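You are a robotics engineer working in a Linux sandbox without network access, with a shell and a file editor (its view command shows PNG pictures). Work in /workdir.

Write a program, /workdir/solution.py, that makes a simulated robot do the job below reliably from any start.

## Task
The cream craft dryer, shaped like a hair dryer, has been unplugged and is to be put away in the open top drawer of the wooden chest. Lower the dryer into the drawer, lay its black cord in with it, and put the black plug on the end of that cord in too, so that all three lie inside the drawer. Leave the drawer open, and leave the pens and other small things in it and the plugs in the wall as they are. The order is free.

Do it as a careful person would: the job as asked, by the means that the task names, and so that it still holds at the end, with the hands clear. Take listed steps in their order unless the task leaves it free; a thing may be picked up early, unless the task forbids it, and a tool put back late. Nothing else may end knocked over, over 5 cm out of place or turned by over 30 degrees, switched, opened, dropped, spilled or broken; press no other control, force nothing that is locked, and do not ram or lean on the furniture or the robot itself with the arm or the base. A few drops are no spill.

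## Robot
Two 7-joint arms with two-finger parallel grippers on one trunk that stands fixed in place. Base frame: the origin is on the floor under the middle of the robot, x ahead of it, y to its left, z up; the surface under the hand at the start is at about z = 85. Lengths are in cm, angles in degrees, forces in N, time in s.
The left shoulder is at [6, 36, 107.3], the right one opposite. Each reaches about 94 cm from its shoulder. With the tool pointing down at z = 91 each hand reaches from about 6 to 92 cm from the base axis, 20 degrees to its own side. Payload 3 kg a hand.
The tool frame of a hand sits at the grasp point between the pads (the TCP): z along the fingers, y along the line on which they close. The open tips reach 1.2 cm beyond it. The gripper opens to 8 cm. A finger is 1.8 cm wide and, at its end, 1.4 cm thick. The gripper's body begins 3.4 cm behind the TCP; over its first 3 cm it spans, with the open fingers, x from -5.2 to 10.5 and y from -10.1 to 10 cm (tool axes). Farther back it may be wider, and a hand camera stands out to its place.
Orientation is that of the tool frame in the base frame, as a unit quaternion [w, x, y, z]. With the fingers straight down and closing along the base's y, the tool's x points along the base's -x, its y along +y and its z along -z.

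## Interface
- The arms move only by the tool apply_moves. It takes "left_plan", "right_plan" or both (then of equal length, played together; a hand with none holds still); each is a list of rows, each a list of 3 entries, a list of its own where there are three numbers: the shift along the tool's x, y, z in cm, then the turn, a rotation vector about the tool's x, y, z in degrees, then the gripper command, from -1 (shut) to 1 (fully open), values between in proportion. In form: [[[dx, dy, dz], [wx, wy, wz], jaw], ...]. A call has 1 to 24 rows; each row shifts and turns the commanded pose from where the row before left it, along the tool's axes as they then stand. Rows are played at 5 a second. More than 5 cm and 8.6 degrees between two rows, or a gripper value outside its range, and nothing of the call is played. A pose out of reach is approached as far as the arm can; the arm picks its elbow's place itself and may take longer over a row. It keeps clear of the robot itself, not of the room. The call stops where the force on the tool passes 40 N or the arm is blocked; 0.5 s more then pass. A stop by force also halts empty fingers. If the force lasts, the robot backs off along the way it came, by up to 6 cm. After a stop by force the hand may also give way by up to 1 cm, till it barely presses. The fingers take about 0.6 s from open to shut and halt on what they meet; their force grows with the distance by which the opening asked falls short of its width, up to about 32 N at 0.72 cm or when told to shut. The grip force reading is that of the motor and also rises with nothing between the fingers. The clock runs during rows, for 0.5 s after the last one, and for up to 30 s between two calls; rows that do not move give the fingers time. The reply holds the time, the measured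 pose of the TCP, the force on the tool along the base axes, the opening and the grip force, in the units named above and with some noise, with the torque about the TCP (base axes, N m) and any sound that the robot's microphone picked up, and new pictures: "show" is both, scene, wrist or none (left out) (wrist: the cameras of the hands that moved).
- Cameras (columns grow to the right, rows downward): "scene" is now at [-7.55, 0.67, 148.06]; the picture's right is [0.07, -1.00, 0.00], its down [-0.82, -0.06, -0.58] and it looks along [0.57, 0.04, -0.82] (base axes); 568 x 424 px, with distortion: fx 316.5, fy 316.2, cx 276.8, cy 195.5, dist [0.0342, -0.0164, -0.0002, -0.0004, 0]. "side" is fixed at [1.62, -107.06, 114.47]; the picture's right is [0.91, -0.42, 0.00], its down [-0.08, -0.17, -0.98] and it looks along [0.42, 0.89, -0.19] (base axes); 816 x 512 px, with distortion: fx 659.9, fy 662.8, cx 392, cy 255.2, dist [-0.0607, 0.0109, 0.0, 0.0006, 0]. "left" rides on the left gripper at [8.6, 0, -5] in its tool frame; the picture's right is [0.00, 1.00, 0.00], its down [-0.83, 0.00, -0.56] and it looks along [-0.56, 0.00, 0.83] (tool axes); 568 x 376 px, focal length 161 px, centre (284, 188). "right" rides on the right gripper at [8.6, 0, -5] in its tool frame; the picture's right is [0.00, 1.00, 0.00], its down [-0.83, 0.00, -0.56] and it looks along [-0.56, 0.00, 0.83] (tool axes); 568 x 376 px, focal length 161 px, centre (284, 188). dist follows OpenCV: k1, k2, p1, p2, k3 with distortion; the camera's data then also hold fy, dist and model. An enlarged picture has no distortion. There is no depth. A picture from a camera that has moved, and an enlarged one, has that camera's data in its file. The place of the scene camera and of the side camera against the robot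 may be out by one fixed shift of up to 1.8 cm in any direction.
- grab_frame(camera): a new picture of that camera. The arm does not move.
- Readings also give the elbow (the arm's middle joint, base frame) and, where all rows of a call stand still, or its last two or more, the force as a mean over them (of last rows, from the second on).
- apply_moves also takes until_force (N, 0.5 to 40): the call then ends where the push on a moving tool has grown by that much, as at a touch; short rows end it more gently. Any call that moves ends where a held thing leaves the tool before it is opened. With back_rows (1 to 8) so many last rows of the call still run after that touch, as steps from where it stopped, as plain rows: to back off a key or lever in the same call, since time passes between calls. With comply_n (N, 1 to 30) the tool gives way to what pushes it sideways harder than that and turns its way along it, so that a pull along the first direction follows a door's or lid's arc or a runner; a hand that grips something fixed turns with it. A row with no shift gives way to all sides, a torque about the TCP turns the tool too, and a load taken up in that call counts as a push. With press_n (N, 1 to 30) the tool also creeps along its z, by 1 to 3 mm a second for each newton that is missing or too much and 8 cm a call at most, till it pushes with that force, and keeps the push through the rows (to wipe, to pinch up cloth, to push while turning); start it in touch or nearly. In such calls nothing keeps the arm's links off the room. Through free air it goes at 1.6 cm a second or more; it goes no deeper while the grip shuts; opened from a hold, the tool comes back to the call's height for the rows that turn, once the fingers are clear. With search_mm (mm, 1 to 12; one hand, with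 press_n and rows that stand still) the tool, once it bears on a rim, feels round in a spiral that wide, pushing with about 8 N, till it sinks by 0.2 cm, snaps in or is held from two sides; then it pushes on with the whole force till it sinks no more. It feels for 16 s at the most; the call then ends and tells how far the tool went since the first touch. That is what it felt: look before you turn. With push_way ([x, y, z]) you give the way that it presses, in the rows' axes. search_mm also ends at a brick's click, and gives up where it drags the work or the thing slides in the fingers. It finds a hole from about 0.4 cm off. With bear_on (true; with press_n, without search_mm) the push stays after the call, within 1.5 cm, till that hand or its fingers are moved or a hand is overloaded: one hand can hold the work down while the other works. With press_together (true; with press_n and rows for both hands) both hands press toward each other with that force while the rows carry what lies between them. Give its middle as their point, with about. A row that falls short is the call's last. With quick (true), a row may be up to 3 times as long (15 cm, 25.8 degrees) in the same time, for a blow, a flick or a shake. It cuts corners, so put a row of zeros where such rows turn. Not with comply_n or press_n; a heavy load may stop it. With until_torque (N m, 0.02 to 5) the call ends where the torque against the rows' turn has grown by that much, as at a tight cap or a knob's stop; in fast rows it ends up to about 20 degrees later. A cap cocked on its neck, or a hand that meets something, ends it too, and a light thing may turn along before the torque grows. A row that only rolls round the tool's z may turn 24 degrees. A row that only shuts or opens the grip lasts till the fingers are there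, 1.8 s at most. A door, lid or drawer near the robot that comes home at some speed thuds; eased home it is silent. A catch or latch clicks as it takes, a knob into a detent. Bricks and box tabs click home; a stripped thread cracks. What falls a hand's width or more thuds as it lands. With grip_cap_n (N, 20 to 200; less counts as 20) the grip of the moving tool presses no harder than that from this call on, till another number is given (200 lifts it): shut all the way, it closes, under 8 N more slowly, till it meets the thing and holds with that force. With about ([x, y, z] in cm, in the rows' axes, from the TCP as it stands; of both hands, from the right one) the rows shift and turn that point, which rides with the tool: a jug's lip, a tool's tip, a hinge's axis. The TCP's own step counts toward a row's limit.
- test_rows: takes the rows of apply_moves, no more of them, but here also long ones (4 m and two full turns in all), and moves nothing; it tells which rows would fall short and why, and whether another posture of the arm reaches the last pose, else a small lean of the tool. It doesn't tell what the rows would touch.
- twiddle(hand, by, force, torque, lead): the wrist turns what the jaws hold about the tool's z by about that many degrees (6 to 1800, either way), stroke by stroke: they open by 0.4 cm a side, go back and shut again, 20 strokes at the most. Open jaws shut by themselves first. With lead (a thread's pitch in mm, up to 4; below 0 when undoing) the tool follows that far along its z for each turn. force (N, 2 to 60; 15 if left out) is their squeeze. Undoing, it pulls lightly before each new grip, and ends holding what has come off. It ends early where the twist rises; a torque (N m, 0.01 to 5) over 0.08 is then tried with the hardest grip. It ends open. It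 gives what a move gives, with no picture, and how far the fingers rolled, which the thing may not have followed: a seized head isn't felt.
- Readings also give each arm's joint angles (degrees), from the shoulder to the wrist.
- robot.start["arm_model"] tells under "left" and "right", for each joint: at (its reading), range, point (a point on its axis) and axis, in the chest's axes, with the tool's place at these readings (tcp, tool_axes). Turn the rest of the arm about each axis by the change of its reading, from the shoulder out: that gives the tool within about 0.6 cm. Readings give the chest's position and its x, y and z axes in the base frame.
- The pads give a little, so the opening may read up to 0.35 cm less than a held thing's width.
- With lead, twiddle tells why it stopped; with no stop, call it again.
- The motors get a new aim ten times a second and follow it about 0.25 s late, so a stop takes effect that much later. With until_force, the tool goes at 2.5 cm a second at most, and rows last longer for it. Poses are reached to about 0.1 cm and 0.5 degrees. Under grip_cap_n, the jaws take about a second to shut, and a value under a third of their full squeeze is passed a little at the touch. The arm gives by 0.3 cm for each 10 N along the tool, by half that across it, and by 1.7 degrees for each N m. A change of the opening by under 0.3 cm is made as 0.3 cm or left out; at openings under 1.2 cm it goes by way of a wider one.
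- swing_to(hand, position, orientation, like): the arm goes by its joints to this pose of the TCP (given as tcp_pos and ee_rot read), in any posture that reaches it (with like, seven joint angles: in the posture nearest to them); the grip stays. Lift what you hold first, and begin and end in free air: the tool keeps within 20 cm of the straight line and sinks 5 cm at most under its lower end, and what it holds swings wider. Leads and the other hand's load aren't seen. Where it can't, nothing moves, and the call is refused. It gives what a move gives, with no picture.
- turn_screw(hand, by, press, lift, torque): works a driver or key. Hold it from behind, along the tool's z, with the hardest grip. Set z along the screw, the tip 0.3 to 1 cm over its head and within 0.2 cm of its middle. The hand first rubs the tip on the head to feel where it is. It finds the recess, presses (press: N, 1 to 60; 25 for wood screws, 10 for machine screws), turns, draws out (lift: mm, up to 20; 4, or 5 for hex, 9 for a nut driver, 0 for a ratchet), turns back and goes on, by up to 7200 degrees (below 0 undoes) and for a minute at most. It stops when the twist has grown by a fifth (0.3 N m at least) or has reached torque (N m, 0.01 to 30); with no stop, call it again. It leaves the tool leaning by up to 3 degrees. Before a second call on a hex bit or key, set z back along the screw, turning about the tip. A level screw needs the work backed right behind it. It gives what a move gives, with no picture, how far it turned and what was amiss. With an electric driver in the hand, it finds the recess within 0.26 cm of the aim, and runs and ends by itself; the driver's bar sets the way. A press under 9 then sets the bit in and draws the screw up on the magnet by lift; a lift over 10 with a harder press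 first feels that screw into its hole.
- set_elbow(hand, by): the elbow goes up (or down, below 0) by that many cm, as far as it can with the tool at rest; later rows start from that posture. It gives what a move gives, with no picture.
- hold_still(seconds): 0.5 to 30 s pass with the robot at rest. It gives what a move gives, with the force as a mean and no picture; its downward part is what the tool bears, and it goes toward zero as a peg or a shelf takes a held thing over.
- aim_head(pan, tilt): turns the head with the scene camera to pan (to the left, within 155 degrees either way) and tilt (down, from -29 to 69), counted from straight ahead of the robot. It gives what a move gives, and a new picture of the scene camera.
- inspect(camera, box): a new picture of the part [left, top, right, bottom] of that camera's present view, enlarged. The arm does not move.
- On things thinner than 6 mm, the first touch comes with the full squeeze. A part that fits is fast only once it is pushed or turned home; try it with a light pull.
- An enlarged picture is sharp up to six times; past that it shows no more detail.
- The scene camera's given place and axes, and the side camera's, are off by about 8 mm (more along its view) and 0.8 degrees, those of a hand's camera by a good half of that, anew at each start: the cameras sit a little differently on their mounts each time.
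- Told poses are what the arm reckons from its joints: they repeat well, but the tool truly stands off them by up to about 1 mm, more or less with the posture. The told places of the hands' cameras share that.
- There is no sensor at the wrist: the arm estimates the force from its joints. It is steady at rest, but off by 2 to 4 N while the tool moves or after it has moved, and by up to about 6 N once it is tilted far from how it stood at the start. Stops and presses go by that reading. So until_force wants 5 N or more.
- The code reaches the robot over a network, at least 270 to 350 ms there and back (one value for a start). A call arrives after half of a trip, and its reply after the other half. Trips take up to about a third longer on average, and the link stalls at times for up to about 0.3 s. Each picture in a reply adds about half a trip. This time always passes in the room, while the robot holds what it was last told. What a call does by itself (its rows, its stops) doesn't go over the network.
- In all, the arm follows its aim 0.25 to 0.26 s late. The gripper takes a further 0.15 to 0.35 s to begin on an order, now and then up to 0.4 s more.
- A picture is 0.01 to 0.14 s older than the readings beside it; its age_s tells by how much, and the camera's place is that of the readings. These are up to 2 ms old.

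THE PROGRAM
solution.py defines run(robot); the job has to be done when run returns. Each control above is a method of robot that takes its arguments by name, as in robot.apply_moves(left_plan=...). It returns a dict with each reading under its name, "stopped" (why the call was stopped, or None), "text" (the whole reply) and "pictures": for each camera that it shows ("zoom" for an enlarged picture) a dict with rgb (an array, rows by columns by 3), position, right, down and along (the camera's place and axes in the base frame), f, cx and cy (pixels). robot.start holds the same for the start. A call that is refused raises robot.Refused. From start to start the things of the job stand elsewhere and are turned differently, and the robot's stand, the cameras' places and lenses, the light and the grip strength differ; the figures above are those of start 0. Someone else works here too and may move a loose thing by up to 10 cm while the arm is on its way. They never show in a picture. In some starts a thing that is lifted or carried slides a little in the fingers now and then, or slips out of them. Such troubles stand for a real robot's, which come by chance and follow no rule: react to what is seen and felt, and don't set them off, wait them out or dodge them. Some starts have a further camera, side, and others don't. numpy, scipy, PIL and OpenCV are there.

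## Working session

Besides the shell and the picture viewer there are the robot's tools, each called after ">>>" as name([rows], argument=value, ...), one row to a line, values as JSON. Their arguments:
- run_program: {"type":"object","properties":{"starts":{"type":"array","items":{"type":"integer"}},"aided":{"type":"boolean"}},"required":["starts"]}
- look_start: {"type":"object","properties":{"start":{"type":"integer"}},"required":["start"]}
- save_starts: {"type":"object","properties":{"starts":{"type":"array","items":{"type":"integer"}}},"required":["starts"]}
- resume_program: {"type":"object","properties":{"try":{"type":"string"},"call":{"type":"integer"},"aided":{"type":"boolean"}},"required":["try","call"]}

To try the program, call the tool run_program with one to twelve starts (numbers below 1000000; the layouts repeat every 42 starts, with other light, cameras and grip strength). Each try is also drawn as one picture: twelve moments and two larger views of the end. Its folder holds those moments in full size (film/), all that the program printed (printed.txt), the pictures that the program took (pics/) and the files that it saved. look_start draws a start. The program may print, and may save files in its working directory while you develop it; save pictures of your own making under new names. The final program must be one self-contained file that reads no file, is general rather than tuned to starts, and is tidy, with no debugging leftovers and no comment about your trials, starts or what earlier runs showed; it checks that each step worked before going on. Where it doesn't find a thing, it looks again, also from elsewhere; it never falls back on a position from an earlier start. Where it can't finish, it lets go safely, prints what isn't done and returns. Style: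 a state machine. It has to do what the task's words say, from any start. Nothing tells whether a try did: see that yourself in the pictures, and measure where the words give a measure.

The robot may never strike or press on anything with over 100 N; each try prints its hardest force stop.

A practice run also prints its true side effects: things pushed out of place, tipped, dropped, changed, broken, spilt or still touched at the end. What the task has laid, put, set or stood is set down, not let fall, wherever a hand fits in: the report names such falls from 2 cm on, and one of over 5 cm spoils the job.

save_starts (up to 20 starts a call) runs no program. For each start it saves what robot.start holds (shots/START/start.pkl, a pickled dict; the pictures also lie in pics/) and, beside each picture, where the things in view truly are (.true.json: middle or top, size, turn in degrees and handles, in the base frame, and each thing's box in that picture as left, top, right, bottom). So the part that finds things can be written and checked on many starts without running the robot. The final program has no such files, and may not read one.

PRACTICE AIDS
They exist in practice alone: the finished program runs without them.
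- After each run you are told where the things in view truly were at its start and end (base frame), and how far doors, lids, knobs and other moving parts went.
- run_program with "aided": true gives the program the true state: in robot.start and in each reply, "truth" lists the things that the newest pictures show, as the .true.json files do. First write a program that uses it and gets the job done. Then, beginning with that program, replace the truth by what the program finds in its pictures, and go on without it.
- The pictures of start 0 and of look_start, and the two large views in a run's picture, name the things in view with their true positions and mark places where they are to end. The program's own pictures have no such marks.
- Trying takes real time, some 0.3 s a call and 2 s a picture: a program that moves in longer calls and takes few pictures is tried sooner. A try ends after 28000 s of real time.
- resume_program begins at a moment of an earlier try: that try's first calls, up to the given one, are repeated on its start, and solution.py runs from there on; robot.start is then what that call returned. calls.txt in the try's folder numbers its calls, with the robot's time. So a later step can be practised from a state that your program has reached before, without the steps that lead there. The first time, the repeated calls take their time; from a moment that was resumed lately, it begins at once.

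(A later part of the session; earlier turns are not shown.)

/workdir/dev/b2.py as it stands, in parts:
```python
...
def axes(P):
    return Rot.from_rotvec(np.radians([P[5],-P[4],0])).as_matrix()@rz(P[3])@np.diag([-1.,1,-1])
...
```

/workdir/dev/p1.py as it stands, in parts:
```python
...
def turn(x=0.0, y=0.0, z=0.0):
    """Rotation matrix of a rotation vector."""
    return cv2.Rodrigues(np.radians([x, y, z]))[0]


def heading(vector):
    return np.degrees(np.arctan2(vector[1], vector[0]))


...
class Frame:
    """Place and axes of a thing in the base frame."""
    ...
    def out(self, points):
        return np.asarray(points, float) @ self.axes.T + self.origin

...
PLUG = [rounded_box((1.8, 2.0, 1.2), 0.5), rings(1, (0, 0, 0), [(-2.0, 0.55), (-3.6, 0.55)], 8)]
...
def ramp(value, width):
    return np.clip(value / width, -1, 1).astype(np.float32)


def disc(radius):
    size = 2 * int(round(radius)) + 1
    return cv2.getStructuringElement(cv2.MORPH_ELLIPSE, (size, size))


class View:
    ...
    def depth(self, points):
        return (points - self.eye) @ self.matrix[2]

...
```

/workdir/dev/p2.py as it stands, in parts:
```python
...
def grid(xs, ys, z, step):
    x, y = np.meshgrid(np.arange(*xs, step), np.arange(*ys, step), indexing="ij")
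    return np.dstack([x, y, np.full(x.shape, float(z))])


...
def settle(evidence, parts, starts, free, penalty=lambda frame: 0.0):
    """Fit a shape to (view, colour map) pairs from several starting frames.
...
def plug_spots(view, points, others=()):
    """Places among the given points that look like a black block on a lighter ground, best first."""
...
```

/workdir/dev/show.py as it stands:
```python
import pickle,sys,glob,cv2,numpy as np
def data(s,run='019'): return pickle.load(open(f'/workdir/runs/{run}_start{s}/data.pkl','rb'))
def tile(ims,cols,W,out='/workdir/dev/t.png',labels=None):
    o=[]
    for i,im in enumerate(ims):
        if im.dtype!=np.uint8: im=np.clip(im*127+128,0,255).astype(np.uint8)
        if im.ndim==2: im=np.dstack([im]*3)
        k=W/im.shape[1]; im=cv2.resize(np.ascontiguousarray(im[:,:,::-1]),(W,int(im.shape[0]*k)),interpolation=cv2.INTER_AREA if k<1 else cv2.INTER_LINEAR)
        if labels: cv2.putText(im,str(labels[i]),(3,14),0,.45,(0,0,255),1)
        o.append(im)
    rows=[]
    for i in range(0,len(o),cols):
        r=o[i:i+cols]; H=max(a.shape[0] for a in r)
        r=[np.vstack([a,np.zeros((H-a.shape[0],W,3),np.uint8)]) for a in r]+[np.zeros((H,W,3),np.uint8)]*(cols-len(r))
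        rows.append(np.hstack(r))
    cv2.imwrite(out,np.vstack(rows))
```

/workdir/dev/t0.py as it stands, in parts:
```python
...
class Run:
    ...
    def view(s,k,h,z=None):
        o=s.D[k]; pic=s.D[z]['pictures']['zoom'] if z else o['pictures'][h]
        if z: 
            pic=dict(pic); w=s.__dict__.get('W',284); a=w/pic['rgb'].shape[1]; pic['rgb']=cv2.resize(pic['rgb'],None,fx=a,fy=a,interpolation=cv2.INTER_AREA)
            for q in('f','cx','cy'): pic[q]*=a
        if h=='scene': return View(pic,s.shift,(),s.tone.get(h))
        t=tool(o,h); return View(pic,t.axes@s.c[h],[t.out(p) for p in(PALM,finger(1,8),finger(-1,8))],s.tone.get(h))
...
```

View /workdir/dev/t.png

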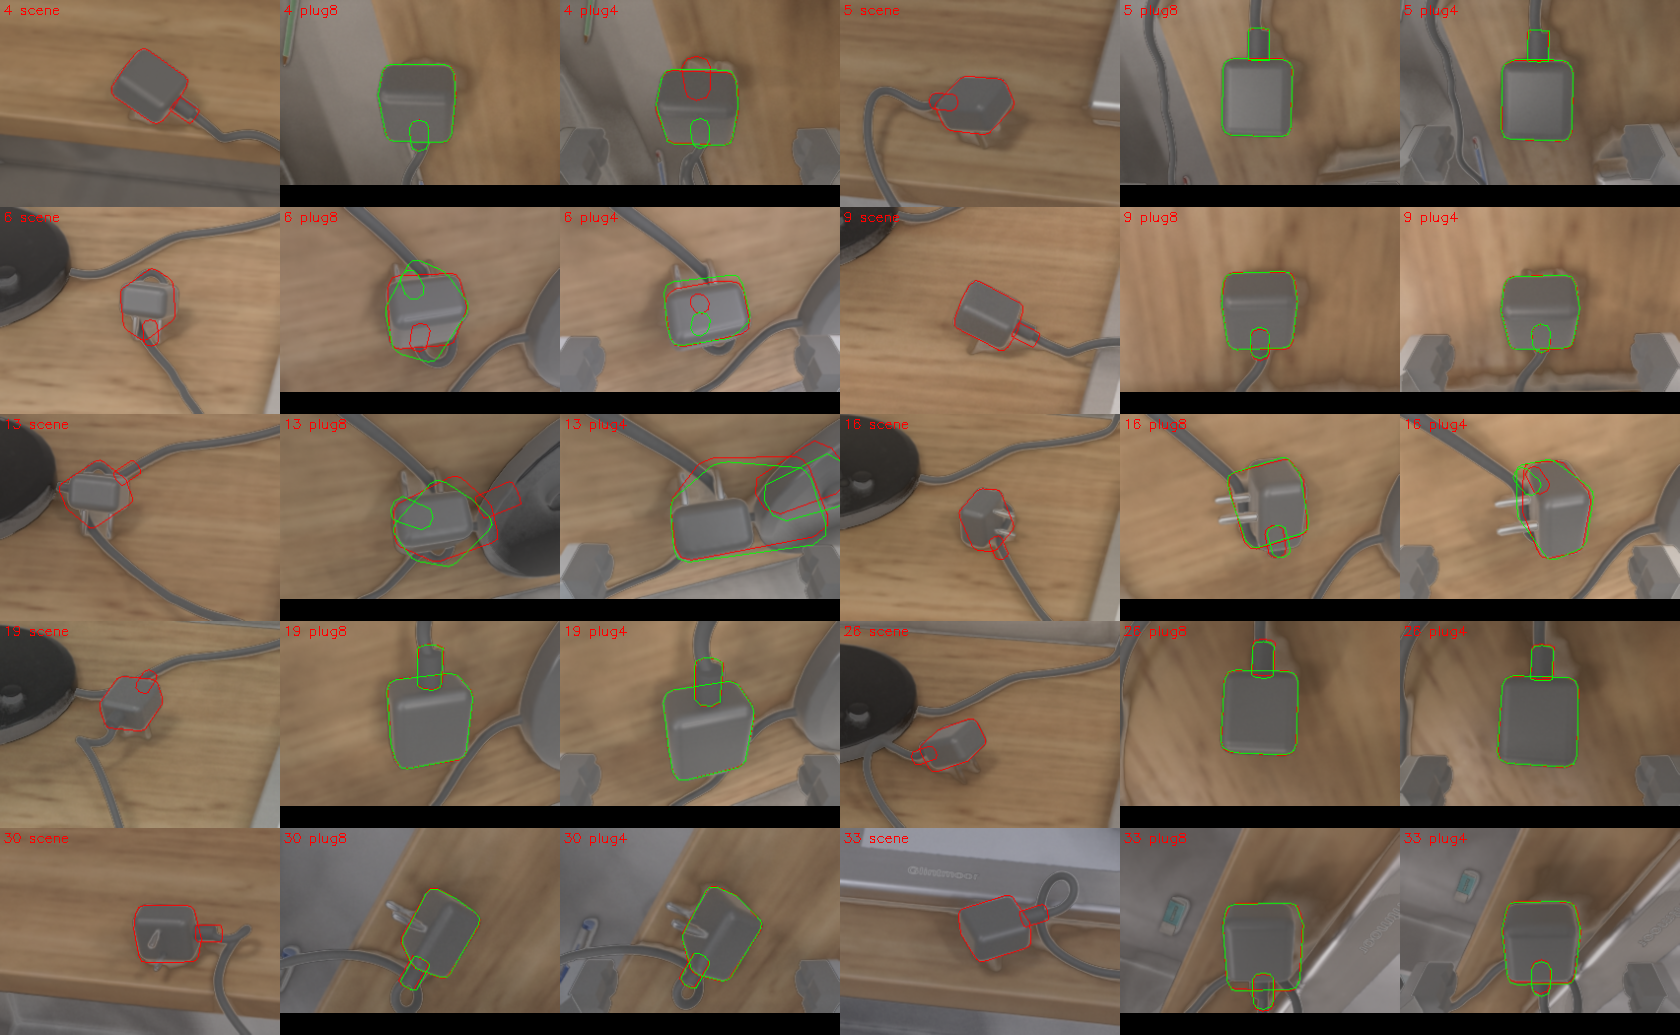

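```bash
cd /workdir/dev; cat > t5.py <<'EOF'
from t0 import *
import sys
from multiprocessing import Pool
cv2.setNumThreads(1)
np.set_printoptions(precision=1,suppress=True,linewidth=200)
TH={16:-13+90+0,30:None}
def emap(view,spot,k,thr,neg,dog,op):
    px=view.focal/view.depth(spot)
    m=view.bright*(1+k*np.clip(view.warmth-view.cast,0,.5))
    ground=cv2.morphologyEx(m,cv2.MORPH_CLOSE,disc(3*px)) if thr>0 else view.white
    b=ramp(abs(thr)-m/ground,.08)
    if op: b=np.minimum(b,(cv2.morphologyEx(b,cv2.MORPH_OPEN,disc(op*px))+1)*1.0-.0).clip(-1,1)
    pos=np.maximum(b,0)
    if dog: pos=pos*((1-dog)+dog*2*(1-cv2.GaussianBlur(pos,(0,0),.4*px)))
    return ((pos+neg*np.minimum(b,0))*view.seen).astype(np.float32)
def fitp(views,spot,par):
    def penalty(frame):
        rise=frame.axes[2,0]**2
        return (3*rise*(1-rise)+0.1*rise+0.5*max(abs(frame.origin[2]-87.8)-1,0)**2)*(1-.6*par[3])
    rests=(turn(x=10),turn(x=60),turn(y=90))
    starts=[Frame(spot,turn(z=yaw)@rest) for yaw in range(0,360,30) for rest in rests]
    return settle([(v,emap(v,spot,*par)) for v in views],PLUG,starts,(.6,.6,.6,15,15,15),penalty)
def grip(P): return P.axes[:,0] if abs(P.axes[2,0])<.7 else P.axes[:,2]
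def one(a):
    n,par=a; r=Run(n); t=r.T['craft dryer plug']; c=np.array(t['centre']); want={16:77+90-0,30:-149+90+0}.get(n,t['yaw']); out=''
    if n==16: want=-13
    if n==30: want=-149+0
    for k,h,z in(('scene','scene','scene_plug'),('plug8','left','plug8z'),('plug4','left','plug4z')):
        w=r.view(k,h,z); sp=min(plug_spots(r.view(k,h),r.chest.out(grid((-3,44),(-44,44),2.8,.5))),key=lambda q:np.linalg.norm(q-c))
        P,f=fitp([w],sp,par); e=min(np.linalg.norm(P.out([0,0,s*.95])-c) for s in(1,-1))
        out+=' %3d'%((heading(grip(P))-want+90)%180-90)+('' if h=='scene' else '/%.1f'%e)
    return f'{n}:{out}'
if __name__=='__main__':
    for par in eval(sys.argv[1]):
        with Pool(2) as p: print(par,' | '.join(p.map(one,[(n,par) for n in(6,13,16,30,33,4,19)])),flush=True)
EOF
time python3 t5.py "[(0,.62,3,0,0),(1,.5,3,0,0),(1,.5,3,.7,0),(1,-.58,3,.7,0),(1,-.58,3,0,.45),(1,-.58,2,.7,.45),(1,-.58,1,1,0)]"
```

```text
(0, 0.62, 3, 0, 0) 6:   6  -2/1.0   4/0.4 | 13:   4   0/0.8 -34/0.7 | 16: -83 -88/0.6  -3/0.5 | 30:  68 -30/0.5 -28/0.2 | 33:  -2   0/0.2  -1/0.2 | 4:  11   0/0.5   0/0.3 | 19:   5   0/0.3   0/0.2
(1, 0.5, 3, 0, 0) 6:  11   1/0.9   0/0.4 | 13:   8   3/0.7 -85/1.3 | 16: -81  -1/0.3  89/0.7 | 30:  68 -31/0.6 -29/0.7 | 33:  -6   0/0.4   0/0.4 | 4:  14   0/0.6   0/0.6 | 19:   7   0/0.8   0/0.5
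(1, 0.5, 3, 0.7, 0) 6:   8   1/0.8   3/0.4 | 13:   9   1/0.9   0/0.6 | 16: -81 -88/0.9  89/0.7 | 30:  70 -29/0.7 -30/0.7 | 33:  -6   0/0.5   1/0.3 | 4: -17   0/0.6   0/0.5 | 19:   7   0/0.7   0/0.5
(1, -0.58, 3, 0.7, 0) 6:  15   3/0.9  -1/0.8 | 13:  12   2/1.0   4/0.8 | 16: -78 -84/1.2   4/1.2 | 30:  79 -31/0.8 -28/1.2 | 33:  -8   0/0.6   1/0.4 | 4: -17   0/0.7   0/0.6 | 19:  55   0/1.2  -1/0.9
(1, -0.58, 3, 0, 0.45) 6:  18   3/1.0   0/0.7 | 13:  12  81/4.3 -87/1.5 | 16: -79 -87/1.1   4/1.3 | 30:  65 -31/0.9 -29/1.1 | 33:  -7   0/0.5   0/0.5 | 4: -18   0/0.6   0/0.5 | 19:  11   0/1.2   0/0.8
(1, -0.58, 2, 0.7, 0.45) 6:  19   2/1.0   0/0.7 | 13:  13   7/1.0 -83/1.7 | 16: -78 -87/1.1   5/1.1 | 30:  69 -30/1.0 -29/1.0 | 33:  -8   0/0.5   0/0.4 | 4: -18   0/0.6   0/0.4 | 19:  10   0/1.1  -1/0.8
(1, -0.58, 1, 1, 0) 6:  10   3/0.8   0/0.6 | 13:  35   2/0.8 -87/1.3 | 16:  89  -5/0.1 -86/0.8 | 30:  -5 -31/0.5 -31/0.6 | 33:  -4   0/0.5   0/0.4 | 4:  12   0/0.6   0/0.4 | 19:   5   0/0.7  -1/0.7
real	1m22.287s
user	2m25.979s
sys	0m2.541s
```

```bash
cd /workdir/dev; cat > t6.py <<'EOF'
from t5 import *
def one(a):
    n,par=a; r=Run(n); t=r.T['craft dryer plug']; c=np.array(t['centre']); want={16:-13,30:-179}.get(n,t['yaw'])
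    V=[r.view(k,'left',k+'z') for k in('plug8','plug4')]
    sp=min(plug_spots(r.view('plug4','left'),r.chest.out(grid((-3,44),(-44,44),2.8,.5))),key=lambda q:np.linalg.norm(q-c))
    P,f=fitp(V,sp,par); e=min(np.linalg.norm(P.out([0,0,s*.95])-c) for s in(1,-1))
    return f'{n}:%3d/%.1f/%.2f'%((heading(grip(P))-want+90)%180-90,e,f)
if __name__=='__main__':
    for par in eval(sys.argv[1]):
        with Pool(2) as p: print(par,' | '.join(p.map(one,[(n,par) for n in(6,13,16,30,33,4,19,26)])),flush=True)
EOF
time python3 t6.py "[(0,.62,1,0,0),(0,.62,2,0,0),(0,.62,3,0,0),(0,.62,2,.7,0),(1,.55,2,0,0),(1,.55,2,.7,0),(1,.55,3,.7,0),(1,.6,3,0,0)]"
```

```text
(0, 0.62, 1, 0, 0) 6:  1/0.3/0.95 | 13:-34/2.6/0.56 | 16: 89/0.3/0.93 | 30:  0/0.3/0.93 | 33:  0/0.2/0.94 | 4:  0/0.3/0.96 | 19:  0/0.1/0.93 | 26:  2/0.2/0.97
(0, 0.62, 2, 0, 0) 6:  3/0.3/0.95 | 13:-34/0.8/0.77 | 16: -3/0.3/0.94 | 30:  0/0.3/0.92 | 33:  0/0.1/0.97 | 4:  0/0.4/0.97 | 19:  0/0.2/0.95 | 26:  2/0.3/0.98
(0, 0.62, 3, 0, 0) 6:  2/0.3/0.94 | 13:  3/0.3/0.94 | 16: -2/0.4/0.94 | 30:  0/0.4/0.92 | 33:  0/0.2/0.98 | 4:  0/0.3/0.97 | 19:  0/0.3/0.96 | 26:  1/0.3/0.98
(0, 0.62, 2, 0.7, 0) 6:  2/0.3/0.48 | 13:  5/0.3/0.45 | 16: 89/0.5/0.46 | 30:  0/0.4/0.46 | 33:  0/0.2/0.43 | 4:  0/0.3/0.48 | 19:  0/0.2/0.44 | 26:  0/0.3/0.48
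(1, 0.55, 2, 0, 0) 6:  3/0.3/0.95 | 13:  4/0.3/0.96 | 16: -3/0.4/0.94 | 30:  0/0.4/0.94 | 33:  0/0.2/0.98 | 4:  0/0.4/0.98 | 19:  0/0.3/0.95 | 26:  1/0.4/0.98
(1, 0.55, 2, 0.7, 0) 6:  4/0.3/0.48 | 13:  4/0.3/0.48 | 16: -1/0.4/0.47 | 30:  0/0.4/0.47 | 33:  0/0.3/0.46 | 4:  0/0.4/0.49 | 19:  0/0.3/0.43 | 26:  2/0.4/0.49
(1, 0.55, 3, 0.7, 0) 6:  3/0.4/0.48 | 13:  4/0.3/0.47 | 16: -1/0.5/0.46 | 30:  0/0.5/0.47 | 33:  0/0.2/0.47 | 4:  0/0.4/0.49 | 19:  0/0.4/0.43 | 26:  0/0.5/0.49
(1, 0.6, 3, 0, 0) 6:  3/0.3/0.96 | 13:  4/0.3/0.95 | 16: -3/0.4/0.95 | 30:  0/0.4/0.96 | 33:  0/0.2/0.98 | 4:  0/0.3/0.98 | 19:  0/0.3/0.96 | 26:  1/0.3/0.98
real	1m6.566s
user	2m2.254s
sys	0m2.931s
```

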